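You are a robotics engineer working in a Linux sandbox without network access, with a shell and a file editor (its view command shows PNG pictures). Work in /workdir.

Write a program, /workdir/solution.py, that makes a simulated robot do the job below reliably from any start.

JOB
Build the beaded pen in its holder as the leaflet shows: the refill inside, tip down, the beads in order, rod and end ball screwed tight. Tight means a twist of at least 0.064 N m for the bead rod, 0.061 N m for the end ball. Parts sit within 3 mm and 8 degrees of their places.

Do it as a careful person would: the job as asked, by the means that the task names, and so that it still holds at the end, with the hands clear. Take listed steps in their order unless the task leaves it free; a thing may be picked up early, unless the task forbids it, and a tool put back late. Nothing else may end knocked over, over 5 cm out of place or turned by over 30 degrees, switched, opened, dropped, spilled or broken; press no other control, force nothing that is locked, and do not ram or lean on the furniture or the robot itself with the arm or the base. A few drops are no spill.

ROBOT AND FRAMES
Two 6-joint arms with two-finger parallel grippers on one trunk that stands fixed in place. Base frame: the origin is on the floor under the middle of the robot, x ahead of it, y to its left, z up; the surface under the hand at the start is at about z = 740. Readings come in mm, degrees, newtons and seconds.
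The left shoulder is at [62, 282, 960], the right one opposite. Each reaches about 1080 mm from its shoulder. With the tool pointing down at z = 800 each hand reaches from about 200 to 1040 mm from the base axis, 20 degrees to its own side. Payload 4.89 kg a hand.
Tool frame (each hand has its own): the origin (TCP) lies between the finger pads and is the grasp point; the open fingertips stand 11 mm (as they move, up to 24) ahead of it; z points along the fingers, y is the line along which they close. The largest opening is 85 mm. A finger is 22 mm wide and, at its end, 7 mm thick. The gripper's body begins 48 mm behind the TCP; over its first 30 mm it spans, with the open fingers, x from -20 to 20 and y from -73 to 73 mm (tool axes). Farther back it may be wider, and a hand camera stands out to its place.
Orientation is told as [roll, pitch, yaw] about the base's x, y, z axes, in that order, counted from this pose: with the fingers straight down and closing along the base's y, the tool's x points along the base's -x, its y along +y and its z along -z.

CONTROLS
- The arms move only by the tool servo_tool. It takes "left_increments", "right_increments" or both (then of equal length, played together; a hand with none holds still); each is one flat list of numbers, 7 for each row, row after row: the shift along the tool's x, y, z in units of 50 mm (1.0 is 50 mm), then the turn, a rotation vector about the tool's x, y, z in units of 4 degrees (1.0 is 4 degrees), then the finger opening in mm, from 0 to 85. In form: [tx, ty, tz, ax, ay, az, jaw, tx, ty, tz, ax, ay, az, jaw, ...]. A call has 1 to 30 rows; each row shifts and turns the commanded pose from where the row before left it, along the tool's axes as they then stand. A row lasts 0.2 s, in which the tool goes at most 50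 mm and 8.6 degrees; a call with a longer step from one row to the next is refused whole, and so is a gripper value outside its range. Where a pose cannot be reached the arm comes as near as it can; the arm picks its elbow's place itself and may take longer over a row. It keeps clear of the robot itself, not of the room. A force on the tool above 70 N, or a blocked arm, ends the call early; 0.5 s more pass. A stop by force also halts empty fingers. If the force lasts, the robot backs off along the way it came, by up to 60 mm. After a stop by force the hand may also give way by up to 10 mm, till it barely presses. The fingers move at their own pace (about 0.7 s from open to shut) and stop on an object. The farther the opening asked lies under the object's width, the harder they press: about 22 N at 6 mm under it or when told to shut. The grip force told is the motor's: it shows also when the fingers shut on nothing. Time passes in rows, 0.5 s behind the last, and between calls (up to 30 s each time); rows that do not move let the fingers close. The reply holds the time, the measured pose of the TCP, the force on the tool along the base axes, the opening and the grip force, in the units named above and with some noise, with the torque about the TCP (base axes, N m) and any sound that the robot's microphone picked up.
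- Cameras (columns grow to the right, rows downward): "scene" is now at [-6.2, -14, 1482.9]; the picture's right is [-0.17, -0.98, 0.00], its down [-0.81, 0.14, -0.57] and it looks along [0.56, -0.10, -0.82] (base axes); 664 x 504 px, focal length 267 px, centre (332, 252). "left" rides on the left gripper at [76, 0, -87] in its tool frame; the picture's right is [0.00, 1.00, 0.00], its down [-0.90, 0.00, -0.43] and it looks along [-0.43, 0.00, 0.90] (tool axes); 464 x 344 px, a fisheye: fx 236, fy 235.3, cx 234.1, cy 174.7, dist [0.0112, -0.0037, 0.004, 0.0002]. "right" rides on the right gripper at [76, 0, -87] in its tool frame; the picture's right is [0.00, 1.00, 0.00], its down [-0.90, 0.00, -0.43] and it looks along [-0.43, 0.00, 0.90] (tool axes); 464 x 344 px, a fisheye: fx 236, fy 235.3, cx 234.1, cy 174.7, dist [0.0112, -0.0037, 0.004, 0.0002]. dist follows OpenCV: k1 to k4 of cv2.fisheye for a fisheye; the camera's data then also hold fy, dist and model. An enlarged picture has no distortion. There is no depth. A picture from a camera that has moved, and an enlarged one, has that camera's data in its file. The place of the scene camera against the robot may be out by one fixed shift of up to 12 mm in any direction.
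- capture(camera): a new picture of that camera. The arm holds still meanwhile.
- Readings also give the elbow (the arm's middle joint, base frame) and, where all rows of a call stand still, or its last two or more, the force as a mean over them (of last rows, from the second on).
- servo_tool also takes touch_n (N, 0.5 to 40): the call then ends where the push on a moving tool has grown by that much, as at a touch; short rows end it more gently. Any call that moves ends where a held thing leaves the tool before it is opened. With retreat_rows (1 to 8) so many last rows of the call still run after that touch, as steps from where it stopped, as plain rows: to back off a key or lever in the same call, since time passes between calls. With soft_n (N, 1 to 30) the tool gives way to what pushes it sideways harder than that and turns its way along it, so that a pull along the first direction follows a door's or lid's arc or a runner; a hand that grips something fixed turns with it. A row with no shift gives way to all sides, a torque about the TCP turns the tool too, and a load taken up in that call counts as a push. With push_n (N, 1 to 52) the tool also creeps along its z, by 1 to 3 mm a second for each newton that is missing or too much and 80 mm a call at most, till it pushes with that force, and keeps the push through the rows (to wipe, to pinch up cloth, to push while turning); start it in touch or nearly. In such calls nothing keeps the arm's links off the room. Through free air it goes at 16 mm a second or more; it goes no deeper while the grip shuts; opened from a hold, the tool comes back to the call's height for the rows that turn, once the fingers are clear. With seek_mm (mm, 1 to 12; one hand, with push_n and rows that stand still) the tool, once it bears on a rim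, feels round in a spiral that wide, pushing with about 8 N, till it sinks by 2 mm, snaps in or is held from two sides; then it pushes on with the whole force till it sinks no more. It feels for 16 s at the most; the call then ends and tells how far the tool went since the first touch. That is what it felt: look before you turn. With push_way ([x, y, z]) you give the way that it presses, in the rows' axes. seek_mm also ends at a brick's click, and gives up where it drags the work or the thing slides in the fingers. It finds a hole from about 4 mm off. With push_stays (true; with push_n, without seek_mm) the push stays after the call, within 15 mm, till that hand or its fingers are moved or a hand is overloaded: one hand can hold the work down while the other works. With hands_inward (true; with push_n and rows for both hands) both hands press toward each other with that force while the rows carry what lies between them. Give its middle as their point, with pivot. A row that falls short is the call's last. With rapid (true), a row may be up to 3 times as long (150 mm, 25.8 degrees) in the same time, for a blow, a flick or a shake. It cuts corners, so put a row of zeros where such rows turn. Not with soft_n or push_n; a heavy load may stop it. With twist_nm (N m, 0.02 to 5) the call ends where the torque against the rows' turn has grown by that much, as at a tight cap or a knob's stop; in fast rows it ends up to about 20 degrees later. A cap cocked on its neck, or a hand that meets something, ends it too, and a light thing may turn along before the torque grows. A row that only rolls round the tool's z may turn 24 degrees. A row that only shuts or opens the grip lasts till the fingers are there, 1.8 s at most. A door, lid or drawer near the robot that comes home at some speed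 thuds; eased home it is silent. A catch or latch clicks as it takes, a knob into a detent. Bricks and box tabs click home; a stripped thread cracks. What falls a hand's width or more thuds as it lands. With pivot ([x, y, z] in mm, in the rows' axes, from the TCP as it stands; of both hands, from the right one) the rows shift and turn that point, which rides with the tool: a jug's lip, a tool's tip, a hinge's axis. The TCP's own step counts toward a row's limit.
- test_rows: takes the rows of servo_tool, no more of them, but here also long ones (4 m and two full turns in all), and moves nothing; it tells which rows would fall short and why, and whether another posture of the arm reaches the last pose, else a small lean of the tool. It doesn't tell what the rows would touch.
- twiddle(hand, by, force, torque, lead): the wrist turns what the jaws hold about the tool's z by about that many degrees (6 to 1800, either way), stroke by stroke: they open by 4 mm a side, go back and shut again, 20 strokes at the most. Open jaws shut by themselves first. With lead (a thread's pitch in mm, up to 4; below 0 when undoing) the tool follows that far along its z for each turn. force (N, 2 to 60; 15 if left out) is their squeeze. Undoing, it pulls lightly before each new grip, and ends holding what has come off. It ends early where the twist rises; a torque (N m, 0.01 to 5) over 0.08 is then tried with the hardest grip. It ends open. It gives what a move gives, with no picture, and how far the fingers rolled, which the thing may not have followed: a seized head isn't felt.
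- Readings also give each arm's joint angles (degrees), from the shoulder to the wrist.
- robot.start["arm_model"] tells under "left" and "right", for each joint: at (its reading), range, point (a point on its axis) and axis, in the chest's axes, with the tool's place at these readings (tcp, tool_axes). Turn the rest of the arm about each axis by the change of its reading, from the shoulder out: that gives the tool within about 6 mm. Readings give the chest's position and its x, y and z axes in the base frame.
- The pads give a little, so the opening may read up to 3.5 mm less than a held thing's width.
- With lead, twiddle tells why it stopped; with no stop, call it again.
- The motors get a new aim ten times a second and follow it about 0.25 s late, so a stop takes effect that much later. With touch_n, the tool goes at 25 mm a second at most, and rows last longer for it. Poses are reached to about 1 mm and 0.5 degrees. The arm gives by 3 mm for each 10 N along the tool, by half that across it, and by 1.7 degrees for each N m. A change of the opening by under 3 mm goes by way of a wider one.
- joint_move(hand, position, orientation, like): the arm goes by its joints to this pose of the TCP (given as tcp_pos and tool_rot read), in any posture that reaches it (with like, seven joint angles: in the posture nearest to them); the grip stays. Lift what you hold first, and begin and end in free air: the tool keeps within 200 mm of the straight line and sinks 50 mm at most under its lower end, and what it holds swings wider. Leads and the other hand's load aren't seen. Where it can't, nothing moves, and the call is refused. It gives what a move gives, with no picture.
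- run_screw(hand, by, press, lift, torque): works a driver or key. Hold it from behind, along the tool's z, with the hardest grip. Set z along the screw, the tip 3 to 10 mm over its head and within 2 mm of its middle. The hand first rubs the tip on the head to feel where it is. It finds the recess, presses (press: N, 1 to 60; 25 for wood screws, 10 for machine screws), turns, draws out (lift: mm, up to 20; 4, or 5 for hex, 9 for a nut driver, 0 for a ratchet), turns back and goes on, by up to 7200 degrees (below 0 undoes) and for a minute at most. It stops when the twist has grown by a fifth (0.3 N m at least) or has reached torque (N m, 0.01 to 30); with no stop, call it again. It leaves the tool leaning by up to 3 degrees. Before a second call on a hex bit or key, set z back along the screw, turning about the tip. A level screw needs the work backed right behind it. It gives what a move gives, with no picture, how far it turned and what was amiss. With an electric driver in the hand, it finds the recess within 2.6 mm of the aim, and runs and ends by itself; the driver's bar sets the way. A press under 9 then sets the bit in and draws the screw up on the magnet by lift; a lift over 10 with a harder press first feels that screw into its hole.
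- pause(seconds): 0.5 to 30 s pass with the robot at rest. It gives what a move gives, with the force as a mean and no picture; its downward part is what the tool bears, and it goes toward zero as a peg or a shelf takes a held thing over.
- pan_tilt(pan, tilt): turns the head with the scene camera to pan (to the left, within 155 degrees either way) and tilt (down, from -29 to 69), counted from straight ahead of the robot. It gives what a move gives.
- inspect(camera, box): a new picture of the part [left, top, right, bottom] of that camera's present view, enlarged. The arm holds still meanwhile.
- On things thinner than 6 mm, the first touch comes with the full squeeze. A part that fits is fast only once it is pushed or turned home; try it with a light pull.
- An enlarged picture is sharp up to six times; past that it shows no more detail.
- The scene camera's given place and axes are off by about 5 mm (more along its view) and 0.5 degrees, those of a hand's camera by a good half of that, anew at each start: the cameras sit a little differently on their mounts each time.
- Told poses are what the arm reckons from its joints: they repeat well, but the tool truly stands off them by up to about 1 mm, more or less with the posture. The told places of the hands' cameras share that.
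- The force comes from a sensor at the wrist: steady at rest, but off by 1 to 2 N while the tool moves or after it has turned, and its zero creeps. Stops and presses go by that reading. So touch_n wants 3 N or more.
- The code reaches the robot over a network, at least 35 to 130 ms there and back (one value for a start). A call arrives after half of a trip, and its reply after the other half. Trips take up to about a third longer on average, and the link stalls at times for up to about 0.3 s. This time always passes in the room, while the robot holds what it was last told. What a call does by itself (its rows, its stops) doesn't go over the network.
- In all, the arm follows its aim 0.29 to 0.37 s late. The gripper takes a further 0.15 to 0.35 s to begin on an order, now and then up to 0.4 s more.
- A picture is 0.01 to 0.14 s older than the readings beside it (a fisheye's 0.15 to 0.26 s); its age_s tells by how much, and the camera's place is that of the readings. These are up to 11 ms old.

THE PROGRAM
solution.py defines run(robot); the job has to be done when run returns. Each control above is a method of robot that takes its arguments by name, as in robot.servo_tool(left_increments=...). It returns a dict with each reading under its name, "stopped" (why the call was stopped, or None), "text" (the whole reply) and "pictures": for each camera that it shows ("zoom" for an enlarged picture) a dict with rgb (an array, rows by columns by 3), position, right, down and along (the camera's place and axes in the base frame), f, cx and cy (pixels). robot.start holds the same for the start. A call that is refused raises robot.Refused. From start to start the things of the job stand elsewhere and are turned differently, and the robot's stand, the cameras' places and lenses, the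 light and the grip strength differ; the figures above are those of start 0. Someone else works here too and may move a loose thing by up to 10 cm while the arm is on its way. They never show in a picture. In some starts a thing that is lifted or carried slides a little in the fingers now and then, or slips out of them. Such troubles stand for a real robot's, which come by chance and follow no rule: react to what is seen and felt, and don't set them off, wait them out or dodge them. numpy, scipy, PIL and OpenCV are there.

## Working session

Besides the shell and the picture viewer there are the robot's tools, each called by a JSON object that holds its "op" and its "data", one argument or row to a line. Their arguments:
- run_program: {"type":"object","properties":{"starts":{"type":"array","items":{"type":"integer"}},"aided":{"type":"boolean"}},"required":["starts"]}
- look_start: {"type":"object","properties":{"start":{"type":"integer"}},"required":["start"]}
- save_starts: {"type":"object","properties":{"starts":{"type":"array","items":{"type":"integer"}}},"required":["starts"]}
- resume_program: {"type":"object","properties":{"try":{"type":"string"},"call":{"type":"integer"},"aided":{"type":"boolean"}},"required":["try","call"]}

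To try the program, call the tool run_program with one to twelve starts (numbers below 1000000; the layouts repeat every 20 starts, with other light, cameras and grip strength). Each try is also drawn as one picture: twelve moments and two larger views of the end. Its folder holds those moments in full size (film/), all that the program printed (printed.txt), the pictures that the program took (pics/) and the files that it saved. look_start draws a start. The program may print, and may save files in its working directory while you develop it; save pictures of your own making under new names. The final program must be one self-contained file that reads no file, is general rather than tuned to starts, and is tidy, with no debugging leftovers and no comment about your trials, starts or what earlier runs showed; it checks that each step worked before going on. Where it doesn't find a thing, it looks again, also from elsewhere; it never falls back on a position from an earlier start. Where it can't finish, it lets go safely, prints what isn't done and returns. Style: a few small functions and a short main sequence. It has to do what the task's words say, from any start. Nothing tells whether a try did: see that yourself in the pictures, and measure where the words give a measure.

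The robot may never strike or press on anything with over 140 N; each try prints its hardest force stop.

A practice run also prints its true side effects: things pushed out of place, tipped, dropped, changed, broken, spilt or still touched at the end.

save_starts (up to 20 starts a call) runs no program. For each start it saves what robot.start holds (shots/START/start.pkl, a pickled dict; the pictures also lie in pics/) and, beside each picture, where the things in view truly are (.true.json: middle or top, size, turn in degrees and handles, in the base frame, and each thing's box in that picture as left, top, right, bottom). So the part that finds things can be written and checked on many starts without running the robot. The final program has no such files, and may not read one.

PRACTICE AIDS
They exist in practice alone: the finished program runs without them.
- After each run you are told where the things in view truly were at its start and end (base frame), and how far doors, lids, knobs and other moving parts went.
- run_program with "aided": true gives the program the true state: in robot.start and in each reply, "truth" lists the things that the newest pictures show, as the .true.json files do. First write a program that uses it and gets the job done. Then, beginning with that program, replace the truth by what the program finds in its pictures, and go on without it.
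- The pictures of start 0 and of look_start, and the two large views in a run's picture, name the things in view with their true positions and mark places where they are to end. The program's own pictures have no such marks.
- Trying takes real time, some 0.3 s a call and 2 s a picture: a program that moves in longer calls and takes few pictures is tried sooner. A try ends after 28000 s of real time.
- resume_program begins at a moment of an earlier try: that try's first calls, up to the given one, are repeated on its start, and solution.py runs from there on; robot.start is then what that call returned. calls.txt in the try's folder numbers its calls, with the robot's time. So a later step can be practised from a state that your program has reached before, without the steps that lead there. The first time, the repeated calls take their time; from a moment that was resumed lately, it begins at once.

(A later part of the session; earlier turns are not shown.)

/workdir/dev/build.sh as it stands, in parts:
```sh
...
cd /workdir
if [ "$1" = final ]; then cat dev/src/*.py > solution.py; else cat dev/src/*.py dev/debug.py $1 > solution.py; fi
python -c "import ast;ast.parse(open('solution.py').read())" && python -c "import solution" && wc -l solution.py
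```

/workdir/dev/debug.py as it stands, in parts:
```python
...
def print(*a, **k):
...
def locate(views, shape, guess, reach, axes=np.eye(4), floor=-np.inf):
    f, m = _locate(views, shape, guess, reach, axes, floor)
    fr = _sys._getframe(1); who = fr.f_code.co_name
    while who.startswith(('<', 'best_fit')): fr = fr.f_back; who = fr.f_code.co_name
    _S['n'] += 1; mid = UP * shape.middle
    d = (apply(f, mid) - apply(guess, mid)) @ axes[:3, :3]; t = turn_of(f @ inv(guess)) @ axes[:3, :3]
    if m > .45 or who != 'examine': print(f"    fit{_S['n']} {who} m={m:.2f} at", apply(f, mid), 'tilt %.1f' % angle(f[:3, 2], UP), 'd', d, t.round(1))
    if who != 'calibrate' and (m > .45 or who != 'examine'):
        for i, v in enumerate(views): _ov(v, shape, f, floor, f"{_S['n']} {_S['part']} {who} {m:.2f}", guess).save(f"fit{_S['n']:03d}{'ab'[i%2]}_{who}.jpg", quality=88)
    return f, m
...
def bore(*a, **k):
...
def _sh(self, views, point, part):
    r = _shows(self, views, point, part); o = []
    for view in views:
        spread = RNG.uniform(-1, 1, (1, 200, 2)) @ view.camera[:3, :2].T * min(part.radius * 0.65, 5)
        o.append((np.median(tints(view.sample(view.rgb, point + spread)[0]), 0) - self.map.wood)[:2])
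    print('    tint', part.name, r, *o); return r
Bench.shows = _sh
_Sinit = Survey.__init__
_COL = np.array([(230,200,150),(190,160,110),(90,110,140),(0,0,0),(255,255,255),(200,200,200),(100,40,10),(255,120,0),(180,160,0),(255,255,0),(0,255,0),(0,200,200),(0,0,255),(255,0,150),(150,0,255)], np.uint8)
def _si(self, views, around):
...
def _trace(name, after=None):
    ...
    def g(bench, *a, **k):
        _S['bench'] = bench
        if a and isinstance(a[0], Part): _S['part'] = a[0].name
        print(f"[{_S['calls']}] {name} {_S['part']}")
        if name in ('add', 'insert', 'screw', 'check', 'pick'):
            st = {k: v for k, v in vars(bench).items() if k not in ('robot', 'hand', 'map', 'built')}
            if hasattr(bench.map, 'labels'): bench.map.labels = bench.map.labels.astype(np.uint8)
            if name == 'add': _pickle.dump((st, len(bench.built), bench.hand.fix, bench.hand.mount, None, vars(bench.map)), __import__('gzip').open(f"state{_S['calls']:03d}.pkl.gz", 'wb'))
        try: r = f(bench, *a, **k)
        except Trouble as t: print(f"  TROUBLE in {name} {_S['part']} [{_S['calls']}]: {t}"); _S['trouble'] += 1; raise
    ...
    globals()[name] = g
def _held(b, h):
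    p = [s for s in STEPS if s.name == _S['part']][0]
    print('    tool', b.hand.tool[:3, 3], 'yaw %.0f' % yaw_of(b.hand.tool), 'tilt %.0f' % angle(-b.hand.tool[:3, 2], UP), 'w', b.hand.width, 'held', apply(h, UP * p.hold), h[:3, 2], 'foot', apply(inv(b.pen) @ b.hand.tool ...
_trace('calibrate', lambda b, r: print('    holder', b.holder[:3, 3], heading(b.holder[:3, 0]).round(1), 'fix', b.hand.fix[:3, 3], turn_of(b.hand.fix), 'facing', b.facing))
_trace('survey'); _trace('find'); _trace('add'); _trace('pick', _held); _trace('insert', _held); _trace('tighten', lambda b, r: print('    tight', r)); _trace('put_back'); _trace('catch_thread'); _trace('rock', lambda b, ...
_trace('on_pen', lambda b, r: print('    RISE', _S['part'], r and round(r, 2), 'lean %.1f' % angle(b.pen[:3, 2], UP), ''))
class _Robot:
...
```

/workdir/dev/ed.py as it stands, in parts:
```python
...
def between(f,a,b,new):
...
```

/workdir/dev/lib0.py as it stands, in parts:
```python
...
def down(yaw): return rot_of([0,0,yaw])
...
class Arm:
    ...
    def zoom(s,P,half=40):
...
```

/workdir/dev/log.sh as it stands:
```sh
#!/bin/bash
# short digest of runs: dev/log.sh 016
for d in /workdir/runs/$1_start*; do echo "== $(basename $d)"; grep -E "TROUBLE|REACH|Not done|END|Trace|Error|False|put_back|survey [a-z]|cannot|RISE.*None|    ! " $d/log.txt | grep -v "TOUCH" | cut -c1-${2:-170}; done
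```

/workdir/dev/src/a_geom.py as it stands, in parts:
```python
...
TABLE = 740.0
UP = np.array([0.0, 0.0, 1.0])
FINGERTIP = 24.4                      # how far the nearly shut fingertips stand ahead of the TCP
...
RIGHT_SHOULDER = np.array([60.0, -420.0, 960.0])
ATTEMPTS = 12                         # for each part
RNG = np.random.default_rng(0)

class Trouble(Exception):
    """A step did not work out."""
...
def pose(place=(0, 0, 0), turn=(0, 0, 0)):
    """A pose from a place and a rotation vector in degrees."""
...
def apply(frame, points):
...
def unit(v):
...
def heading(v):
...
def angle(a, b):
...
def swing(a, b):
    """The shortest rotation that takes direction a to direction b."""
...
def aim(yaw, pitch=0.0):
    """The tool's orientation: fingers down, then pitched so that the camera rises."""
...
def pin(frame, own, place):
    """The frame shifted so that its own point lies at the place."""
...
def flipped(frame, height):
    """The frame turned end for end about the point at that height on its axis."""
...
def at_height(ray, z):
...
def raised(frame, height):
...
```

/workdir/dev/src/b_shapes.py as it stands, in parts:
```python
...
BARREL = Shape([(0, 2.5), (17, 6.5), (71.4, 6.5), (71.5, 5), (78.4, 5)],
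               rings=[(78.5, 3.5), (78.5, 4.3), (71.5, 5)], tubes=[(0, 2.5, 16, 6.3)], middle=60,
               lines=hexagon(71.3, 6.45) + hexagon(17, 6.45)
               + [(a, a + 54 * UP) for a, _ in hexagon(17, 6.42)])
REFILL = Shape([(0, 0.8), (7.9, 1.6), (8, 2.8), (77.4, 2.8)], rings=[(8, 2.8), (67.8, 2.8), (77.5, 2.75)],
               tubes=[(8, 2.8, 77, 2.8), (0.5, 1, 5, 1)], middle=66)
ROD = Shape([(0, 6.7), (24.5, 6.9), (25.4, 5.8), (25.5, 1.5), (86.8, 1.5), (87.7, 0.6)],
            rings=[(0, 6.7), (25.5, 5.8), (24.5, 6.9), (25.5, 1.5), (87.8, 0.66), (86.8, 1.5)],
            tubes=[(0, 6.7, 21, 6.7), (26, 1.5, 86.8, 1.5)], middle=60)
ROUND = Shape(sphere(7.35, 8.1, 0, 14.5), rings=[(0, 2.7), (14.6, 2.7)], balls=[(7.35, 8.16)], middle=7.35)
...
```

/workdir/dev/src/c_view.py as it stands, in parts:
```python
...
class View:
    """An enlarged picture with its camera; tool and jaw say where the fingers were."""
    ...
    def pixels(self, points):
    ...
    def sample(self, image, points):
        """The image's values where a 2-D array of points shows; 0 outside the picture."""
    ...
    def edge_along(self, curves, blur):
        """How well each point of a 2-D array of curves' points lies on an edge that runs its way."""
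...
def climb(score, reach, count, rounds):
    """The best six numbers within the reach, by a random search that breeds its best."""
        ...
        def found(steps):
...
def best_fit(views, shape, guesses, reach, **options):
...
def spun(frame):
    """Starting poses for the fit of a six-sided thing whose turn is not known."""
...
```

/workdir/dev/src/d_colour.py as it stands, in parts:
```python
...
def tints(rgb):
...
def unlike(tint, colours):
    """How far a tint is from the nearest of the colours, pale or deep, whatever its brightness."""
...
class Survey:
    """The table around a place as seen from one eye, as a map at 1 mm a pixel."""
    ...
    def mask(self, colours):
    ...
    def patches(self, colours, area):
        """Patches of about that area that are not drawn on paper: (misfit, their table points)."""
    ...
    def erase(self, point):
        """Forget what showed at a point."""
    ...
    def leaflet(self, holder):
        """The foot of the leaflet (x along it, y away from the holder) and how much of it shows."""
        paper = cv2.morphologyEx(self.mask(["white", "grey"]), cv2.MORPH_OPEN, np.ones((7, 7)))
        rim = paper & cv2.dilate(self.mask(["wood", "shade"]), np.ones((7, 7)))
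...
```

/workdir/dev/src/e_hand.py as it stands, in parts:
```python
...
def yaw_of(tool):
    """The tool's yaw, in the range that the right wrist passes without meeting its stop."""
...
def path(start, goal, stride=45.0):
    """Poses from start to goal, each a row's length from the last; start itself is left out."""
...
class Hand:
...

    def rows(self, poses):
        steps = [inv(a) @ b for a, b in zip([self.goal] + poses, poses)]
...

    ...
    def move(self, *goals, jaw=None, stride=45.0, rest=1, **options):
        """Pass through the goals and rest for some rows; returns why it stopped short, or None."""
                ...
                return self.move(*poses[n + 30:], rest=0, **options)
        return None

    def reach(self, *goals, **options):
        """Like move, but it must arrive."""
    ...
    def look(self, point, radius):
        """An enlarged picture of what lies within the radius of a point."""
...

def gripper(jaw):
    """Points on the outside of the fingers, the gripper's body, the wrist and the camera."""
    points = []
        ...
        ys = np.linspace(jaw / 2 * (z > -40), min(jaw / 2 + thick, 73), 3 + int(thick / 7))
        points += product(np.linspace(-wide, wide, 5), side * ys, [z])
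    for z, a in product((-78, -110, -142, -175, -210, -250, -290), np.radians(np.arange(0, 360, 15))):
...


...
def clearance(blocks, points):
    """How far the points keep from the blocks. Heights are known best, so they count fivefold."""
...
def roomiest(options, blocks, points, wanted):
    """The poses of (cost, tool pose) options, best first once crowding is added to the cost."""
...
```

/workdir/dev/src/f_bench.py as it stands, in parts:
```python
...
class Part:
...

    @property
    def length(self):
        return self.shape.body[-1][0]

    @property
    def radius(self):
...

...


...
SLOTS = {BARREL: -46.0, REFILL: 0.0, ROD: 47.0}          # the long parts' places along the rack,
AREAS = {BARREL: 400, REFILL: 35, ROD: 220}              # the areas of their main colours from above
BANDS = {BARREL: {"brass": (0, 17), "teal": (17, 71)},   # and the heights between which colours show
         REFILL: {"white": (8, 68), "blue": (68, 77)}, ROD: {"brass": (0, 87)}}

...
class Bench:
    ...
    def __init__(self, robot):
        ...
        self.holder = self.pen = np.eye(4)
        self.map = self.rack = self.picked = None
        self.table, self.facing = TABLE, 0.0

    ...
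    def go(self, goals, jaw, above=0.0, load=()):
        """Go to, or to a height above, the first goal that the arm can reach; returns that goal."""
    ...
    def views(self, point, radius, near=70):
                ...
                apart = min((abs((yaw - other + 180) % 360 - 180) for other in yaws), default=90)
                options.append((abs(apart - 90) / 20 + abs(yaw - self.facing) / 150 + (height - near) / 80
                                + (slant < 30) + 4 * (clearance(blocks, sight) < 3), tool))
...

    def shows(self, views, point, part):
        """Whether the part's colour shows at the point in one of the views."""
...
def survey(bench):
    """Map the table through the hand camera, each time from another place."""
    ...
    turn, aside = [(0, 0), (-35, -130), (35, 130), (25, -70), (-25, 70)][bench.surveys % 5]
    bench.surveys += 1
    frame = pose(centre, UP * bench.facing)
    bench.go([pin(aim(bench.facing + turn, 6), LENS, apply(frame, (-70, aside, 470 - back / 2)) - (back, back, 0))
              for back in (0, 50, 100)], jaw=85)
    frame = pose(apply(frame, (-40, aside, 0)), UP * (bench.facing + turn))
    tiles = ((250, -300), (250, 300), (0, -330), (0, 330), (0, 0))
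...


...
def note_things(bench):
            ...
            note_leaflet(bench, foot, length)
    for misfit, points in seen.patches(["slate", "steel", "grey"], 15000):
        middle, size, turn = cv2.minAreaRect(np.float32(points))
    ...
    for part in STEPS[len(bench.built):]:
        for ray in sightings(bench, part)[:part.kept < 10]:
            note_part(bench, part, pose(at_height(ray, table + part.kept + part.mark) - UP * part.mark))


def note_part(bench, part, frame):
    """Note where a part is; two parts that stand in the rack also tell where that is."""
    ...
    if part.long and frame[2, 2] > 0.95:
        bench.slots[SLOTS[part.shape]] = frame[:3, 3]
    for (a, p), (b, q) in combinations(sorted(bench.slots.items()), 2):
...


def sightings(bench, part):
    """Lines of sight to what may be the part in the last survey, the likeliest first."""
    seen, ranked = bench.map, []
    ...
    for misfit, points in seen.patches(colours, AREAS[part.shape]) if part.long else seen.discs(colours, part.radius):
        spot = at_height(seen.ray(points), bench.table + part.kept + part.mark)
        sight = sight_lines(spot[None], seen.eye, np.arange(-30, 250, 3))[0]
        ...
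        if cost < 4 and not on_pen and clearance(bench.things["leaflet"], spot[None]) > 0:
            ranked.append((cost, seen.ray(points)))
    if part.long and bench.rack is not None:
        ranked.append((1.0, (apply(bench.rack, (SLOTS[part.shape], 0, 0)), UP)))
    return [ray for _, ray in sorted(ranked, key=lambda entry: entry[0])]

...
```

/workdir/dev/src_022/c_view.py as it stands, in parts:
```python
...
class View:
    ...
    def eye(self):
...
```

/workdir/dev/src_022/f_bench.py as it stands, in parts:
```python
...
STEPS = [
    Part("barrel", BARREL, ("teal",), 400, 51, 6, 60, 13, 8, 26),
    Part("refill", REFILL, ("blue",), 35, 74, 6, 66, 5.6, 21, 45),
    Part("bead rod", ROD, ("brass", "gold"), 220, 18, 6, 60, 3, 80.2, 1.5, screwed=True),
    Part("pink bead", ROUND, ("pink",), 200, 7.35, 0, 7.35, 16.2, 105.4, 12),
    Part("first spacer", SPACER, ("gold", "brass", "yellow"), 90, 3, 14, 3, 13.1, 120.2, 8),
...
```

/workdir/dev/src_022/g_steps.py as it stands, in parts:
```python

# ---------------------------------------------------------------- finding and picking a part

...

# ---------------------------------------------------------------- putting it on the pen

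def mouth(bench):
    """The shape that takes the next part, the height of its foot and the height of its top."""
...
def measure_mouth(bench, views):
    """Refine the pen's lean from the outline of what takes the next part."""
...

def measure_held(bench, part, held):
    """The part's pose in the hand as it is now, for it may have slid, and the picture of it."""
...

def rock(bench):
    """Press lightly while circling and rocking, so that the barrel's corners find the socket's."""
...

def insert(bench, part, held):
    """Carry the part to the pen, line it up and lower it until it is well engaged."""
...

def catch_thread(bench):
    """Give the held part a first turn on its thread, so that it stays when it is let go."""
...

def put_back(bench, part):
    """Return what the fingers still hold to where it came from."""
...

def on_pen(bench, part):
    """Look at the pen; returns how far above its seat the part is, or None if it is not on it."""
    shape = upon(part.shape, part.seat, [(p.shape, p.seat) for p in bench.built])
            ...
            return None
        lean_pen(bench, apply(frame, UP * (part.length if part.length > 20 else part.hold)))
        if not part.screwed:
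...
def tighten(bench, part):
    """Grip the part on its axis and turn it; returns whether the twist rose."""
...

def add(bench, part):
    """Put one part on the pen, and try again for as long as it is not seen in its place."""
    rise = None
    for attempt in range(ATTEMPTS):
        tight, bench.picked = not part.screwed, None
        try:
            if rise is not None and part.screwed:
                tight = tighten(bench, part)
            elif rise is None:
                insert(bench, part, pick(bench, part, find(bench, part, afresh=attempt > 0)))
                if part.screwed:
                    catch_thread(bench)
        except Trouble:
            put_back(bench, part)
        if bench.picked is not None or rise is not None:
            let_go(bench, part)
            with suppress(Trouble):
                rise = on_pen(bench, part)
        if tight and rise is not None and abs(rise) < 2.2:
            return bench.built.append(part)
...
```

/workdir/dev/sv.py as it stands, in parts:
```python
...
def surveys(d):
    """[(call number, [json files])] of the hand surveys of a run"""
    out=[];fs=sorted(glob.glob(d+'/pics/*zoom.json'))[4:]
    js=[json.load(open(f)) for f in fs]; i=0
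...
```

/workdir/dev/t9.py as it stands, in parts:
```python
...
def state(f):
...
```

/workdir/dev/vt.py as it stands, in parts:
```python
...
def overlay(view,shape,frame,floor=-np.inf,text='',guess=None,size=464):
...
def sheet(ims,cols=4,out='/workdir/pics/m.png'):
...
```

```bash
cd /workdir; cat > dev/tmp.py <<'EOF'
from dev.ed import *
between('g_steps.py', '# ---------------------------------------------------------------- finding and picking', '# ---------------------------------------------------------------- putting it', '''# ---------------------------------------------------------------- finding a part

def trace(bench, views, part, ray):
    """The pose of a long part on a line of sight, however it lies, from its sides and colours."""
    heights, bands = np.arange(1.5, part.length, 3), BANDS[part.shape]
    coloured = {(view, colour): cv2.GaussianBlur(np.float32(unlike(tints(view.rgb) - bench.map.wood, [colour]) < 0.2), (0, 0), 4)
                for view, colour in product(views, bands)}

    def axes(x):
        marks = at_height(ray, np.interp(x[:, 2:3], [-1, 1], [bench.table, ray[0][2] + 40])) + x[:, :3] * (10, 10, 0)
        return marks[:, None] + unit(x[:, None, 3:]) * (heights - part.mark)[:, None]

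    def score(x):
        points = axes(x)
        total = (points[..., 2].min(1) - bench.table).clip(max=0)
        for view in views:
            side = unit(np.cross(x[:, None, 3:], view.eye - points)) * part.shape.radius(heights)[:, None]
            total += sum(view.edge_along(points + way * side, 3.0).clip(-0.2, 0.7).mean(1) for way in (-1, 1))
            total += np.mean([view.sample(coloured[view, colour], points[:, (low < heights) & (heights < high)]).mean(1)
                              for colour, (low, high) in bands.items()], 0)
        return total

    first, second = axes(climb(score, np.ones(6), 30000, 25)[None])[0, :2]
    return pin(swing(UP, second - first), UP * heights[0], first)


def fit_standing(bench, part, ray):
    """Views of a long part that stands in the rack, its pose and the share of it found."""
    guess, six = pose(ray[0] - UP * part.mark), part.shape is BARREL
    views = list(islice(bench.views(apply(guess, UP * part.length * 0.6), 50, near=110), 2))
    return views, *best_fit(views, replace(part.shape, middle=part.mark), spun(guess) if six else [guess],
                            (8, 8, 2, 4, 4, 12 * six), floor=bench.table + 37 * (part.shape is not ROD))


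def fit_fallen(bench, part, ray):
    """The same for a long part that may lie any way."""
    views = list(islice(bench.views(at_height(ray, (bench.table + ray[0][2]) / 2), 100, near=110), 2))
    guess = trace(bench, views, part, ray)
    views += islice(bench.views(apply(guess, UP * part.length / 2), 55, near=110), 2)
    return views, *best_fit(views, replace(part.shape, middle=part.length / 2), spun(guess), (3, 3, 4, 5, 5, 12), axes=guess)


def fit_bead(bench, part, ray):
    """The same for a short part. One that fits a round bead better is not it."""
    looks, spot, shape = bench.views(ray[0], 30), ray[0], part.shape
    views, globe = list(islice(looks, 2)), replace(shape if shape.balls else ROUND, rings=[])
    frame, match = locate(views, globe, pose(spot - UP * globe.middle), (8, 8, 10, 0, 0, 0))
    if not shape.balls:
        rival, (frame, match) = match, locate(views, shape, pose(spot - UP * shape.middle), (8, 8, 10, 4, 4, 0))
        if rival < 0.75 and match < 0.7:
            guesses = [pin(pose(turn=UP * turn) @ pose(turn=(0, lean, 0)), UP * shape.middle, spot)
                       for lean, turn in product((30, 60, 90), range(0, 360, 40))]
            leaning, share = locate(views, shape, best_fit(views, shape, guesses, (8, 8, 10, 18, 18, 18))[0], (1, 1, 1, 8, 8, 8))
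            frame, match = (leaning, share) if share > match + 0.08 else (frame, match)
        return views, frame, match * (match > rival)
    if match > FOUND and bench.shows(views, apply(frame, UP * part.mark), part) and (shape is ROUND or frame[2, 3] < bench.table + 11):
        while (hole := bore(views, frame, shape))[1] < 0.55 and len(views) < 5:
            views.append(next(looks))
        if hole[1] > 0.25 or shape is ROUND:
            frame, _ = locate(views, shape, hole[0], (0.4, 0.4, 0.4, 5, 5, 5))
    return views, frame, match


def find(bench, part, afresh):
    """The part's pose: from the last survey, or from a new one and with more places tried."""
    if afresh:
        survey(bench)
    rays = sightings(bench, part)[:5 if afresh else 2]
    rays[2:2] = [(apply(bench.pen, UP * (mouth(bench)[2] + part.mark - 4)), UP)] * afresh      # caught on the pen
    for ray, fit in product(rays, [fit_standing, fit_fallen][:1 + afresh] if part.long else [fit_bead]):
        with suppress(Trouble):
            views, frame, match = fit(bench, part, ray)
            if match > FOUND and bench.shows(views, apply(frame, UP * part.mark), part):
                note_part(bench, part, frame)
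                return frame
    raise Trouble("it is not to be seen")


# ---------------------------------------------------------------- picking it up and putting it down

def upright(part, held):
    """The part's pose in the hand; one with two like ends is taken the way up that suits."""
    return flipped(held, part.hold) if not part.long and not part.screwed and held[2, 2] > 0.4 * held[0, 2] else held


def lean_of(held):
    """How far the hand must lean to stand the held part upright; None if it cannot."""
    x, y, z = held[:3, 2]
    lean = np.degrees(np.arctan2(x, -z))
    return lean if abs(y) < 0.2 and -56 < lean < 95 else None


def grips(bench, part, frame):
    """Ways to grip the part, each with a cost. Those that only serve to move it cost the most."""
    hexagonal = part.shape is BARREL and frame[2, 2] > 0.9
    first = heading(frame[:3, 1] if hexagonal else frame[:3, 2])
    for yaw, pitch in product(first + np.arange(0, 360, 60 if hexagonal else 10), PITCHES):
        tool = aim(yaw, pitch)
        held = upright(part, inv(tool) @ frame)
        lean, askew = lean_of(held), abs(held[1, 2])
        if part.shape.balls or (askew > 0.99 if part.width == part.length else askew < 0.2):
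            cost = abs((yaw - bench.facing + 180) % 360 - 180) / 200 + abs(pitch) / 40
            cost += 25 if lean is None else askew * 6 + abs(lean) / (10 if part.screwed else 25) + 2 * (lean < -25)
            for aside, past in product((0, -3.5, 3.5, -7, 7), (7.4, 5.9, 4.4, 2.9, 1.9)):
                yield (cost + aside ** 2 / 25 + (7.4 - past) ** 2 / 12,
                       pin(tool, (aside, 0, fingertip(part.width) - past), apply(frame, UP * part.hold)))


def approach(bench, part, frame):
    """Bring the open fingers over the part; returns the grip, and the part as it will be held.

    Where there is no room to grip it across, it is gripped by its ends.
    """
    spot = apply(frame, UP * part.hold)
    own = [b for b in bench.blocks(*bench.things.keys() - {"pegs"}) if norm(b[:2] - spot[:2]) < 12]
    blocks = [b for b in bench.blocks(part.name) if b not in own]
    for way in [part] + [replace(part, width=part.length, hold=part.length / 2)] * (part.length < 80):
        jaw = min(way.width + 8, 85)
        with suppress(Trouble):
            return bench.go(roomiest(grips(bench, way, frame), blocks, gripper(jaw), 8), jaw, above=35), way
    raise Trouble("there is no room to grip it")


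def pick(bench, part, frame):
    """Grip the part and lift it."""
    hand, (grip, part) = bench.hand, approach(bench, part, frame)
    spot = apply(frame, UP * part.hold)
    now, match = locate([hand.look(spot, 25)], part.shape, frame, (1.5, 1.5, 0, 0, 0, 0), floor=spot[2] - 25)
    if match < 0.3:
        raise Trouble("it is no longer where it was")
    hand.reach(pose(now[:3, 3] - frame[:3, 3]) @ grip, touch_n=5)
    hand.reach(jaw=0, rest=3)
    if not part.width - 4 < hand.width < part.width + 2.2:
        raise Trouble("the fingers missed it")
    held = upright(part, inv(hand.tool) @ now)
    bench.held = pose((0, -apply(held, UP * part.hold)[1], 0)) @ held
    del bench.things[part.name]
    bench.map.erase(apply(frame, UP * part.mark))
    hand.reach(raised(hand.goal, 45 if part.long else 25), stride=15, rest=0)


def load(bench, part):
    """Points on the outside of the held part, in the tool's frame."""
    axis = apply(bench.held, np.linspace(0, part.length, 8)[:, None] * UP)
    return [axis + part.radius * way for way in np.vstack([np.eye(3), -np.eye(3)])]


def put_down(bench, part, source):
    """Stand the held part where it stood, or else lay it, turned for a new grip, on a free spot."""
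    hand, held, options = bench.hand, bench.held, []
    if part.long and source[2, 2] > 0.95:
        goals = [source @ inv(held)]
    else:
        places = apply(pose(bench.holder[:3, 3], UP * bench.facing), list(product(range(-140, 61, 20), range(-200, 201, 20), [0])))
        place = max(places, key=lambda p: min(clearance(bench.blocks("table"), p[None] - 100 * UP), 90) - norm(p - bench.holder[:3, 3]) / 20)
        for yaw, pitch in product(bench.facing + np.arange(-90, 91, 30), PITCHES):
            slope = angle((aim(yaw, pitch) @ held)[:3, 2], UP)
            tool = pin(aim(yaw, pitch), apply(held, UP * part.length / 2), place + UP * part.radius)
            low = apply(tool, gripper(part.width))[:, 2].min() - bench.table
            options.append((abs(slope - (90 if part.long else 70 * part.screwed)) / 10 + abs(pitch) / 60, raised(tool, max(1 - low, 0))))
        goals = roomiest(options, bench.blocks("table"), gripper(part.width), 20)
    hand.move(bench.go(goals, 0, above=45, load=load(bench, part)), touch_n=4)


def let_go(bench):
    """Open the fingers and lift them clear."""
    hand, bench.held = bench.hand, None
    hand.move(jaw=min(max(hand.jaw, hand.width + 10), 85), rest=3)
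    hand.move(raised(hand.goal, 30), stride=15, rest=0)


''')
between('g_steps.py', 'def measure_held', 'def rock', '''def measure_held(bench, part):
    """Measure the part's pose in the hand, for it may have slid; returns the picture."""
    hand, guess = bench.hand, bench.hand.tool @ bench.held
    view = hand.look(apply(guess, UP * (part.length / 2 - 6)), 48 if part.long else 24)
    shape, roll = replace(part.shape, middle=part.hold), 12 if part.shape is ROUND else 2
    frame, match = locate([view], shape, guess, (3, 0.8, 3, roll, 10, roll), axes=hand.tool)
    if match < 0.6:
        wider = best_fit([view], shape, spun(guess), (8, 0.8, 8, roll, 30, roll), axes=hand.tool)
        frame, match = max((frame, match + 0.05), wider, key=lambda fit: fit[1])
    if match < 0.35 or not hand.holding:
        raise Trouble("it does not show in the fingers")
    bench.held = inv(hand.tool) @ frame
    return view


def over_pen(bench, part, height, yaw):
    """The tool's pose that holds the part on the pen's axis with its foot at that height."""
    spin = yaw - yaw_of(bench.pen @ pose(UP * height) @ inv(bench.held))
    if part.shape is BARREL:
        spin = round(spin / 60) * 60
    return bench.pen @ pose(UP * height, UP * spin) @ inv(bench.held)


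def overlap(bench):
    """How far the held part reaches past the top of what takes it."""
    return mouth(bench)[2] - (inv(bench.pen) @ bench.hand.tool @ bench.held)[2, 3]


''')
between('g_steps.py', 'def insert', 'def catch_thread', '''def insert(bench, part):
    """Carry the part to the pen, line it up and lower it until it is well engaged."""
    hand, top = bench.hand, mouth(bench)[2]
    if lean_of(bench.held) is None:
        raise Trouble("it must be gripped anew")
    lowest = max(part.seat - 2, top - 57) if part.long or part.screwed else max(part.seat + 4, top - 58)
    options = [(abs(turn - 50 * part.screwed) / 100, over_pen(bench, part, lowest, bench.facing + turn))
               for turn in range(-180, 180, 20)]
    yaw = yaw_of(bench.go(roomiest(options, bench.blocks("pen", "holder"), gripper(part.width), 40), 0,
                          above=bench.tall + 17 - lowest, load=load(bench, part)))
    for nudge in ((0, 0), (0, 0), (1.2, 0), (-1.2, 0), (0, 1), (0, -1), (2.4, 0), (-2.4, 0)):
        view = measure_held(bench, part)
        if bench.built:
            measure_mouth(bench, [view])
        shift = pose(apply(aim(yaw), (*nudge, 0)))
        hand.reach(shift @ over_pen(bench, part, bench.tall + 4, yaw))
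        hand.move(shift @ over_pen(bench, part, lowest, yaw), touch_n=4)
        if part.shape is BARREL and 10 < overlap(bench) < part.enter:
            rock(bench)
        if overlap(bench) > part.enter:
            return
        hand.reach(over_pen(bench, part, bench.tall + 17, yaw), stride=15, rest=2)
    raise Trouble("it does not go on")


''')
between('g_steps.py', 'def put_back', 'def on_pen', '''def put_on(bench, part, afresh):
    """Fetch the part and set it on the pen; if that fails while it is held, put it down."""
    source = find(bench, part, afresh)
    try:
        pick(bench, part, source)
        insert(bench, part)
        if part.screwed:
            catch_thread(bench)
    except Trouble:
        if bench.held is not None and bench.hand.holding:
            put_down(bench, part, source)


''')
between('g_steps.py', 'def add', 'def run', '''def add(bench, part):
    """Put one part on the pen, and try again for as long as it is not seen in its place."""
    rise = np.inf
    for attempt in range(ATTEMPTS):
        tight = not part.screwed
        with suppress(Trouble):
            if part.screwed and rise < 6:
                tight = tighten(bench, part)
            else:
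                put_on(bench, part, afresh=attempt > 0)
        let_go(bench)
        with suppress(Trouble):
            rise = on_pen(bench, part)
            if tight and abs(rise) < (1.5 if part.screwed else 2.2):
                return bench.built.append(part)
    raise Trouble(f"the {part.name} could not be put in its place")


''')
sub('g_steps.py', 'returns how far above its seat the part is, or None if it is not on it.', 'returns how far above its seat the part is (endless if it is not on it).',
    '            return None\n        lean_pen', '            return np.inf\n        lean_pen',
    'part.length if part.length > 20 else', 'part.length if part.long else')
sub('a_geom.py', 'ATTEMPTS = 12                         # for each part\n', '''PITCHES = (0, -12, -24, -33, 12, 24, 36, 48, 60)      # of the tool when it grips
FOUND = 0.52                          # the share of a part's outline that must show
ATTEMPTS = 12                         # for each part
''')
sub('e_hand.py', '''def gripper(jaw):
    """Points on the outside of the fingers, the gripper's body, the wrist and the camera."""''', '''def fingertip(jaw):
    """How far the fingertips stand ahead of the TCP at an opening."""
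    return np.interp(jaw, [24, 40, 60, 85], [FINGERTIP, 23, 19, 11])


def gripper(jaw):
    """Points on the outside of the fingers, the gripper's body, the wrist and the camera."""''',
    "side * ys, [z])", "side * ys, [min(z, fingertip(jaw - 8))])",
    '''    def rows(self, poses):''', '''    @property
    def holding(self):
        return self.jaw == 0 and self.width > 1.2

    def rows(self, poses):''')
sub('f_bench.py', 'self.map = self.rack = self.picked = None\n        self.table, self.facing = TABLE, 0.0', '''self.map = self.rack = self.held = None       # held: the gripped part's pose in the tool frame
        self.table, self.facing, self.side = TABLE, 0.0, 0.0''',
    'abs(yaw - self.facing) / 150', 'abs(yaw - self.side) / 150',
    '    bench.surveys += 1\n', '    bench.surveys, bench.side = bench.surveys + 1, bench.facing + turn\n',
    'aim(bench.facing + turn, 6)', 'aim(bench.side, 6)', 'UP * (bench.facing + turn))', 'UP * bench.side)',
    '''    for misfit, points in seen.patches(["slate", "steel", "grey"], 15000):''', '''    for _, points in seen.patches(["slate", "steel", "grey"], 15000)[::-1]:''',
    '''        for ray in sightings(bench, part)[:part.kept < 10]:
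            note_part(bench, part, pose(at_height(ray, table + part.kept + part.mark) - UP * part.mark))''',
    '''        for ray in sightings(bench, part)[:part.kept < 10]:
            note_part(bench, part, pose(at_height(ray, table + part.kept + part.mark) - UP * part.mark))''',
    '''    """Lines of sight to what may be the part in the last survey, the likeliest first."""''',
    '''    """Lines of sight to what may be the part, each from where its mark would be; likeliest first."""''',
    'spot = at_height(seen.ray(points), bench.table + part.kept + part.mark)', 'spot = at_height(seen.ray(points), bench.table + (part.kept + part.mark if part.long else 11))',
    'ranked.append((cost, seen.ray(points)))', 'ranked.append((cost, (spot, seen.eye - spot)))',
    'ranked.append((1.0, (apply(bench.rack, (SLOTS[part.shape], 0, 0)), UP)))', 'ranked.append((1.0, (apply(bench.rack, (SLOTS[part.shape], 0, part.kept + part.mark)), UP)))',
    'bench.slots[SLOTS[part.shape]] = frame[:3, 3]', 'bench.slots[SLOTS[part.shape]] = np.r_[frame[:2, 3], bench.table]')
sub('d_colour.py', 'self.mask(["white", "grey"]), cv2.MORPH_OPEN', 'self.mask(["white", "grey"]), cv2.MORPH_OPEN')
sub('dev/debug.py', "if m > .45 or who != 'examine': print", "if m > .45 or not who.startswith('fit_'): print", "(m > .45 or who != 'examine')", "(m > .45 and (who != 'fit_bead' or max(reach) < 15) or not who.startswith('fit_'))",
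    "_COL = np.array([(230,200,150),(190,160,110),(90,110,140),(0,0,0),(255,255,255),(200,200,200),(100,40,10),(255,120,0),(180,160,0),(255,255,0),(0,255,0),(0,200,200),(0,0,255),(255,0,150),(150,0,255)]",
    "_COL = np.array([(230,200,150),(190,160,110),(90,110,140),(0,0,0),(255,255,255),(200,200,200),(100,40,10),(255,120,0),(180,160,0),(255,255,0),(0,255,0),(0,200,200),(0,0,255),(255,0,150),(150,0,255),(130,130,130)]",
    "if name == 'add': _pickle.dump((st, len(bench.built), bench.hand.fix, bench.hand.mount, None, vars(bench.map))", "if name == 'add': _pickle.dump((st, len(bench.built), bench.hand.fix, bench.hand.mount, None, {k: v for k, v in vars(bench.map).items() if k not in ('tint', 'edges')})",
    "def _held(b, h):\n", "def _held(b, _):\n    h = b.held\n",
    "_trace('put_back')", "_trace('put_down')",
    "r and round(r, 2)", "round(r, 2)",
    "    print('    tint', part.name, r, *o); return r", "    print('    tint', part.name, r, '%.2f' % unlike(np.array(o), [part.colour]).min(), *o); return r")
sub('dev/log.sh', 'put_back', 'put_down', 'RISE.*None', 'RISE.*inf')
EOF
python -m dev.tmp && dev/build.sh
```

```text
1243 solution.py
```

```bash
cd /workdir; cat > dev/tmp.py <<'EOF'
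from dev.ed import *
sub('g_steps.py', 'hand.move(jaw=min(max(hand.jaw, hand.width + 10), 85), rest=3)', 'hand.move(jaw=hand.jaw or min(hand.width + 10, 85), rest=3)')
EOF
python -m dev.tmp; cat > dev/t23.py <<'EOF'
from dev.sv import *
ims=[]
for d,pi,limit in (('runs/023_start12',0,2),('runs/023_start14',0,3),('runs/023_start5',0,3),('runs/022_start35',1,2),('runs/022_start21',2,1),('runs/019_start35',0,2)):
    part=STEPS[pi]
    sts=sorted(glob.glob(d+'/state*')); b,fix=state(sts[min(pi,len(sts)-1)]); b.built=STEPS[:pi]
    fs=sorted(glob.glob(d+'/pics/*zoom.json')); num=[int(os.path.basename(f)[:3]) for f in fs]; js=[json.load(open(f)) for f in fs]
    done=0
    sv=surveys(d)
    for k,(n,files) in enumerate(sv[1:],1):
        end=sv[k+1][0] if k+1<len(sv) else 9999
        b.map=Survey([View(load(f),fix) for f in files],b.holder[:3,3]); b.rack=None
        rays=sightings(b,part)
        if not rays: print(d,n,'no ray'); continue
        ray=rays[0]; p=at_height(ray,b.table+5)
        vs=[View(load(f),fix) for f,m,j in zip(fs,num,js) if n+2<m<end and j['f']<760]
        vs=[v for v in vs if norm(v.pixels(p)-v.centre)<60][:2]
        if len(vs)<2: print(d,n,'no views',ray[0]); continue
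        t=time.time(); g=trace(b,vs,part,ray); t1=time.time()-t
        f,m=best_fit(vs,replace(part.shape,middle=part.length/2),spun(g),(3,3,4,5,5,12),axes=g)
        print(d,n,apply(f,UP*part.length/2),f[:3,2],'%.2f'%m,'t %.1f %.1f'%(t1,time.time()-t),[round(v.f) for v in vs],b.shows(vs,apply(f,UP*part.mark),part),flush=True)
        ims+=[overlay(vs[0],part.shape,f,text=f'{d[5:]} {m:.2f}',guess=g)]
        done+=1
        if done>=limit: break
sheet(ims,4)
EOF
python -m dev.t23
```

```text
runs/023_start12 75 no views [553.45 -97.89 796.8 ]
runs/023_start12 98 no views [ 572.81 -116.54  796.8 ]
runs/023_start12 177 no views [599.3  -64.93 796.8 ]
runs/023_start12 199 no views [599.71 -63.96 796.8 ]
runs/023_start12 220 no views [599.1  -64.31 796.8 ]
runs/023_start12 240 no views [599.98 -62.32 796.8 ]
runs/023_start14 76 no views [554.52 -27.84 796.4 ]
runs/023_start14 133 no views [551.11 -25.58 796.4 ]
runs/023_start14 170 no views [552.95 -27.55 796.4 ]
runs/023_start14 207 no views [553.31 -26.28 796.4 ]
runs/023_start5 76 no views [549.05 124.35 796.08]
runs/023_start5 134 no views [637.49 110.19 796.08]
runs/023_start5 171 no views [ 791.11 -371.9   796.08]
runs/023_start5 191 no ray
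runs/022_start35 108 no views [563.07 150.2  819.74]
runs/022_start35 130 no views [590.92 116.31 819.74]
runs/022_start35 151 no views [575.9  133.65 819.74]
runs/022_start35 172 no views [577.27 132.2  819.74]
runs/022_start35 192 no views [576.91 133.58 819.74]
runs/022_start35 226 no views [562.79 150.59 819.74]
runs/022_start35 246 no views [590.95 116.41 819.74]
runs/022_start35 265 no views [575.2  133.82 819.74]
runs/022_start35 285 no views [577.13 131.96 819.74]
runs/022_start35 304 no views [577.03 133.86 819.74]
runs/022_start35 323 no views [562.95 150.48 819.74]
runs/022_start21 178 no views [484.58  72.23 763.85]
runs/022_start21 230 no views [490.79  59.82 763.85]
runs/022_start21 318 no views [ 903.08 -242.8   763.85]
runs/019_start35 68 no views [627.4  -10.63 796.51]
runs/019_start35 107 no views [644.16 -32.27 796.51]
runs/019_start35 147 no views [635.83 -23.39 796.51]
runs/019_start35 185 no views [637.38 -24.06 796.51]
runs/019_start35 266 no views [637.04 -23.5  796.51]
runs/019_start35 303 no views [629.54 -14.83 796.51]
runs/019_start35 338 no views [643.95 -32.01 796.51]
runs/019_start35 376 no views [635.6  -23.14 796.51]
runs/019_start35 400 no views [636.73 -24.45 796.51]
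runs/019_start35 436 no views [636.8  -23.33 796.51]
runs/019_start35 470 no views [629.42 -15.28 796.51]Traceback (most recent call last):
  File "<frozen runpy>", line 203, in _run_module_as_main
  File "<frozen runpy>", line 88, in _run_code
  File "/workdir/dev/t23.py", line 24, in <module>
    sheet(ims,4)
    ~~~~~^^^^^^^
  File "/workdir/dev/vt.py", line 13, in sheet
    w,h=ims[0].size;W=Image.new('RGB',(w*min(cols,len(ims)),h*((len(ims)+cols-1)//cols)))
        ~~~^^^
IndexError: list index out of range
```

```bash
cd /workdir; python - <<'EOF'
import glob,json,os
for f in sorted(glob.glob('runs/023_start14/pics/*zoom.json'))[12:45]:
    j=json.load(open(f)); print(os.path.basename(f)[:3],round(j['f']),j['cx'],j['cy'],[round(x) for x in j['position']])
EOF
```

```text
039 202 432.7 432.7 [521, -84, 1210]
040 334 -88.7 380.3 [521, -84, 1210]
041 429 242.9 394.0 [521, -84, 1210]
045 1103 258.4 -114.3 [297, -122, 990]
048 1103 258.4 -114.3 [276, 128, 989]
052 1404 269.9 149.6 [390, -59, 944]
067 985 256.1 -81.0 [474, -138, 945]
072 987 256.1 -76.9 [457, 62, 945]
076 202 433.5 433.5 [420, 0, 1209]
077 330 -77.3 389.0 [420, 0, 1209]
078 425 267.4 400.6 [420, 0, 1209]
081 1109 253.3 -110.6 [441, -164, 989]
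085 1104 253.6 -114.4 [693, -142, 989]
089 534 244.3 41.0 [457, -167, 941]
093 533 244.3 38.6 [708, -146, 941]
099 1109 253.3 -110.6 [300, -118, 988]
103 1110 247.9 -110.8 [277, 132, 989]
106 534 247.4 41.0 [300, -118, 942]
111 534 244.3 41.0 [278, 132, 942]
116 1100 258.6 -118.7 [551, -577, 988]
120 1109 253.3 -110.6 [531, -325, 988]
123 533 247.2 38.3 [584, -629, 941]
128 534 244.3 41.0 [561, -379, 943]
133 321 550.6 380.4 [620, -166, 1209]
134 205 24.7 438.9 [620, -166, 1209]
135 426 221.2 400.7 [620, -166, 1209]
138 1112 253.4 -106.0 [438, -161, 990]
142 1104 253.6 -114.4 [687, -140, 989]
145 534 247.4 41.0 [429, -145, 942]
150 534 247.4 41.0 [406, 104, 942]
155 1104 253.6 -114.4 [300, -118, 990]
158 1104 253.6 -114.4 [277, 132, 988]
162 544 241.3 42.1 [299, -118, 942]
```

```bash
cd /workdir; sed -i 's/norm(v.pixels(p)-v.centre)<60/norm(v.pixels(p)-256)<110/' dev/t23.py; python -m dev.t23 | grep -v "no views"
```

```text
runs/023_start12 98 [ 564.59 -103.65  746.46] [ 0.45 -0.89 -0.02] 0.78 t 0.7 2.3 [532, 530] True
runs/023_start14 76 [547.75 -27.46 799.75] [ 0.96 -0.28 -0.  ] 0.82 t 0.7 2.7 [534, 533] True
runs/023_start14 133 [547.62 -27.54 799.44] [ 0.96 -0.29 -0.01] 0.82 t 0.7 2.1 [534, 534] True
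runs/023_start14 170 [547.6  -27.54 799.53] [ 0.96 -0.28 -0.  ] 0.87 t 0.6 2.0 [534, 533] True
runs/023_start5 76 [555.3  123.26 746.57] [-0.92  0.38  0.11] 0.72 t 0.6 2.4 [537, 534] True
runs/023_start5 134 [640.76 112.52 798.62] [ 0.58 -0.01 -0.82] 0.35 t 0.7 2.4 [536, 535] True
runs/023_start5 191 no ray
runs/022_start35 108 [577.76 130.15 813.12] [-0.57  0.81 -0.13] 0.63 t 0.7 2.2 [536, 669] False
runs/022_start35 130 [554.16 154.19 742.97] [ 0.99  0.15 -0.01] 0.70 t 0.8 2.4 [534, 672] True
runs/022_start21 178 [456.95  53.49 747.7 ] [-0.89 -0.43 -0.17] 0.60 t 0.7 2.6 [536, 672] True
runs/019_start35 68 [648.98 -29.76 752.69] [-0.34  0.92 -0.21] 0.85 t 0.7 2.1 [535, 534] True
runs/019_start35 107 [648.48 -26.02 751.85] [-0.34  0.92 -0.2 ] 0.65 t 0.7 3.1 [534, 476] True
```

View /workdir/pics/m.png

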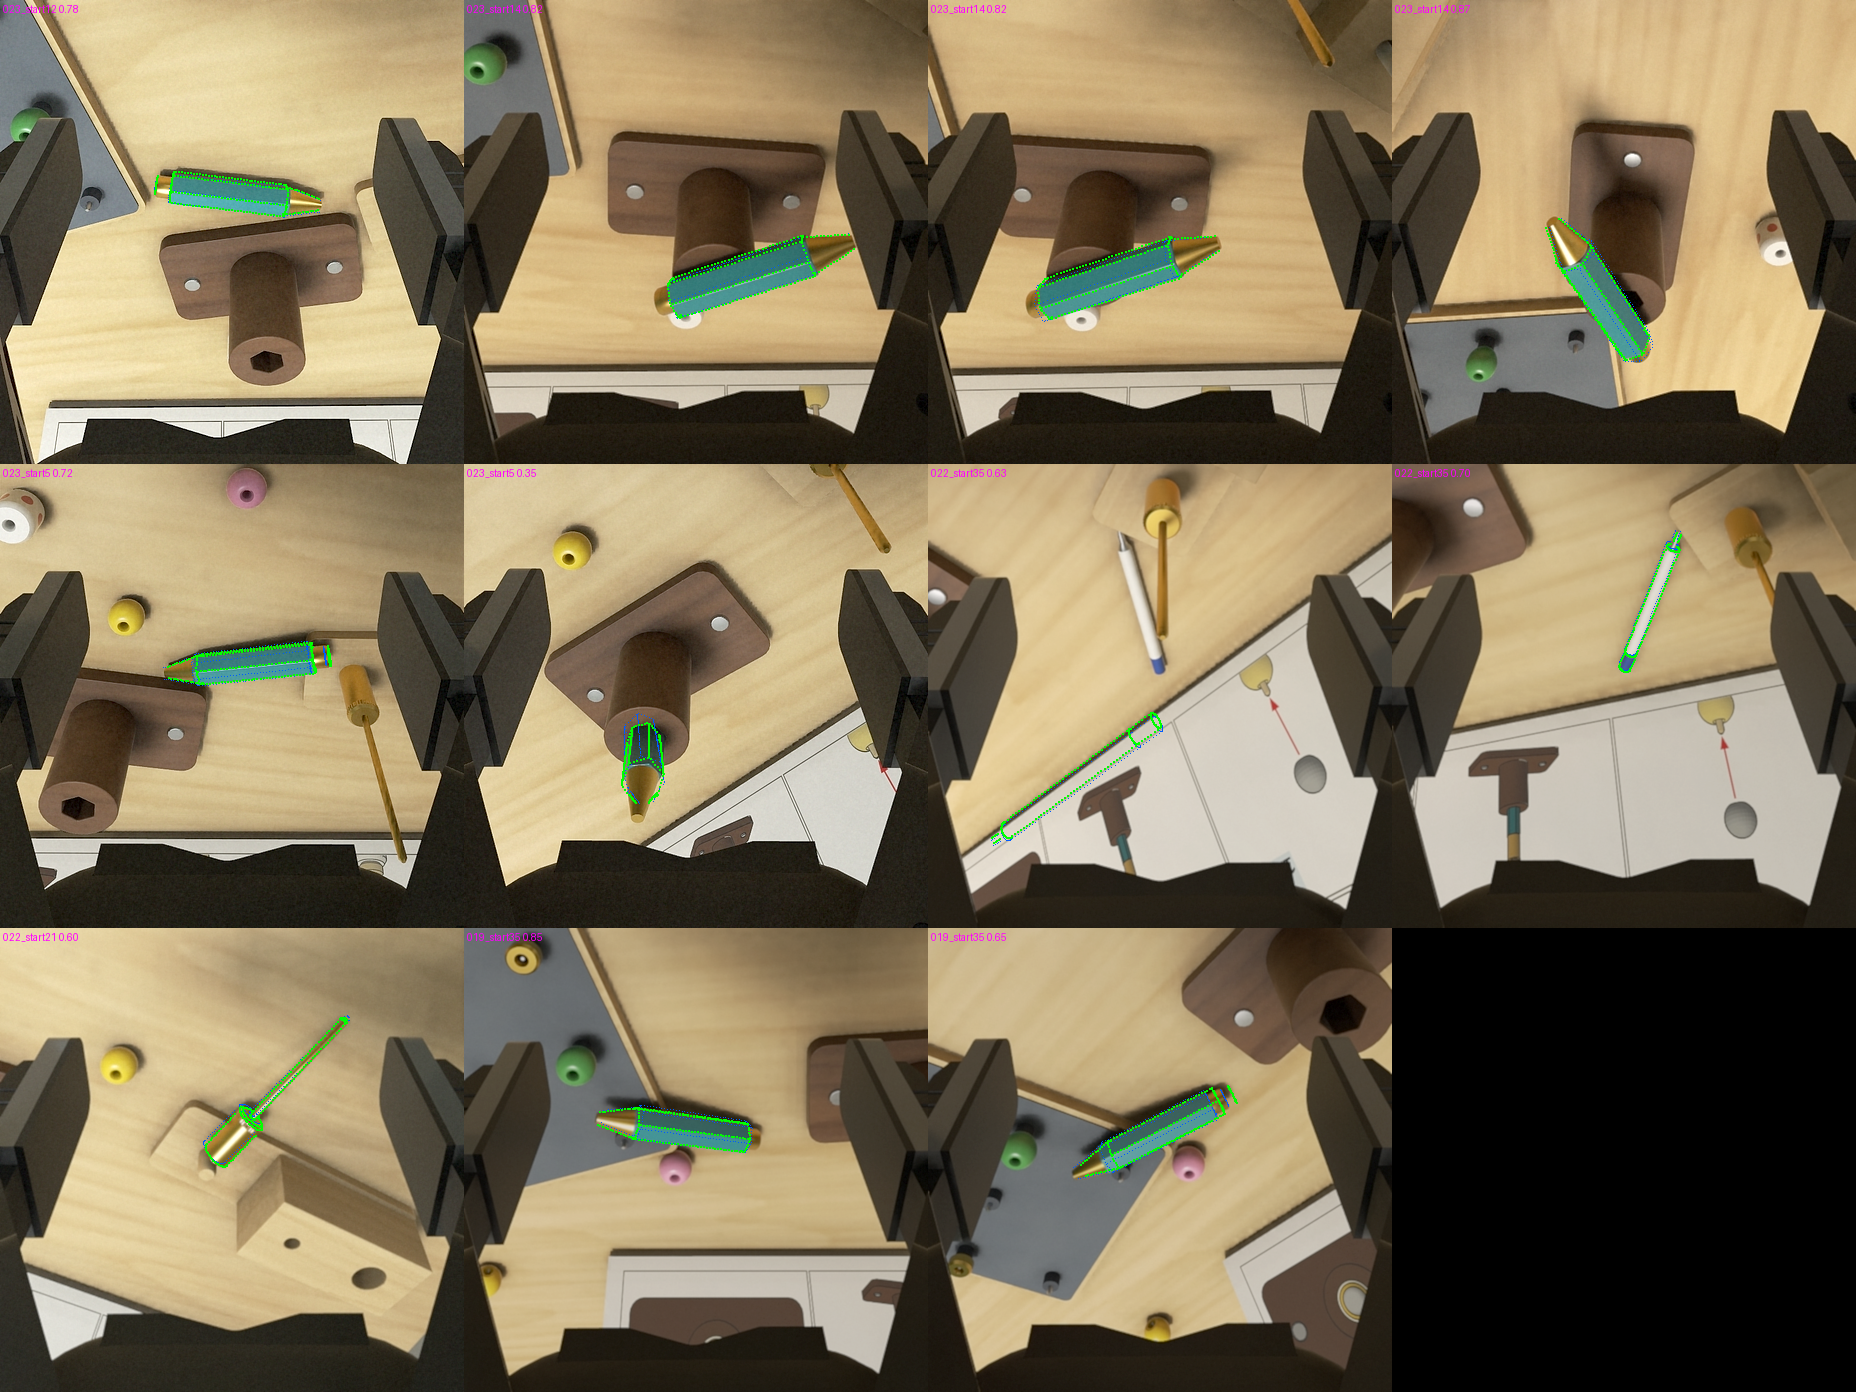

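```bash
cd /workdir; cat > dev/tmp.py <<'EOF'
from dev.ed import *
sub('f_bench.py', '''BANDS = {BARREL: {"brass": (0, 17), "teal": (17, 71)},   # and the heights between which colours show
         REFILL: {"white": (8, 68), "blue": (68, 77)}, ROD: {"brass": (0, 87)}}''',
'''BANDS = {BARREL: [("brass", 0, 17), ("teal", 17, 71), ("brass", 71, 78)],      # and their colours by height
         REFILL: [("white", 8, 68), ("blue", 68, 77)], ROD: [("brass", 0, 25), ("brass", 25, 87)]}''')
sub('g_steps.py', 'for view, colour in product(views, bands)}', 'for view, (colour, _, _) in product(views, bands)}',
'''            total += np.mean([view.sample(coloured[view, colour], points[:, (low < heights) & (heights < high)]).mean(1)
                              for colour, (low, high) in bands.items()], 0)''',
'''            shares = [view.sample(coloured[view, colour], points[:, (low < heights) & (heights < high)]).mean(1)
                      for colour, low, high in bands]
            total += np.log(np.add(shares, 0.2)).mean(0)''', '(3, 3, 4, 5, 5, 12)', '(3, 3, 6, 5, 5, 12)')
EOF
python -m dev.tmp; sed -i 's/(3,3,4,5,5,12)/(3,3,6,5,5,12)/; s/sheet(ims,4)/sheet([i.resize((348,348)) for i in ims],4)/' dev/t23.py; python -m dev.t23 | grep -v "no views"
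```

```text
runs/023_start12 98 [ 564.72 -103.57  746.45] [ 0.45 -0.89 -0.01] 0.78 t 0.7 2.6 [532, 530] True
runs/023_start14 76 [547.78 -27.49 799.77] [ 0.96 -0.28 -0.  ] 0.82 t 0.8 2.9 [534, 533] True
runs/023_start14 133 [556.45 -29.7  799.28] [-0.96  0.28  0.  ] 0.57 t 0.8 3.3 [534, 534] True
runs/023_start14 170 [547.39 -27.39 799.43] [ 0.96 -0.28  0.  ] 0.86 t 0.8 2.3 [534, 533] True
runs/023_start5 76 [555.29 123.27 746.5 ] [-0.92  0.37  0.13] 0.71 t 0.7 2.7 [537, 534] True
runs/023_start5 134 [649.89 114.09 799.45] [-0.79  0.01  0.61] 0.31 t 0.8 3.4 [536, 535] False
runs/023_start5 191 no ray
runs/022_start35 108 [593.47 122.33 804.8 ] [-0.33  0.86 -0.39] 0.58 t 0.8 2.4 [536, 669] False
runs/022_start35 130 [554.16 154.2  742.98] [ 0.99  0.15 -0.01] 0.70 t 0.7 2.3 [534, 672] True
runs/022_start21 178 [456.99  53.45 747.8 ] [-0.89 -0.43 -0.17] 0.60 t 0.7 2.6 [536, 672] True
runs/019_start35 68 [648.99 -29.79 752.69] [-0.34  0.92 -0.21] 0.85 t 0.7 2.1 [535, 534] True
runs/019_start35 107 [648.46 -26.03 751.84] [-0.34  0.92 -0.2 ] 0.64 t 0.7 2.6 [534, 476] True
```

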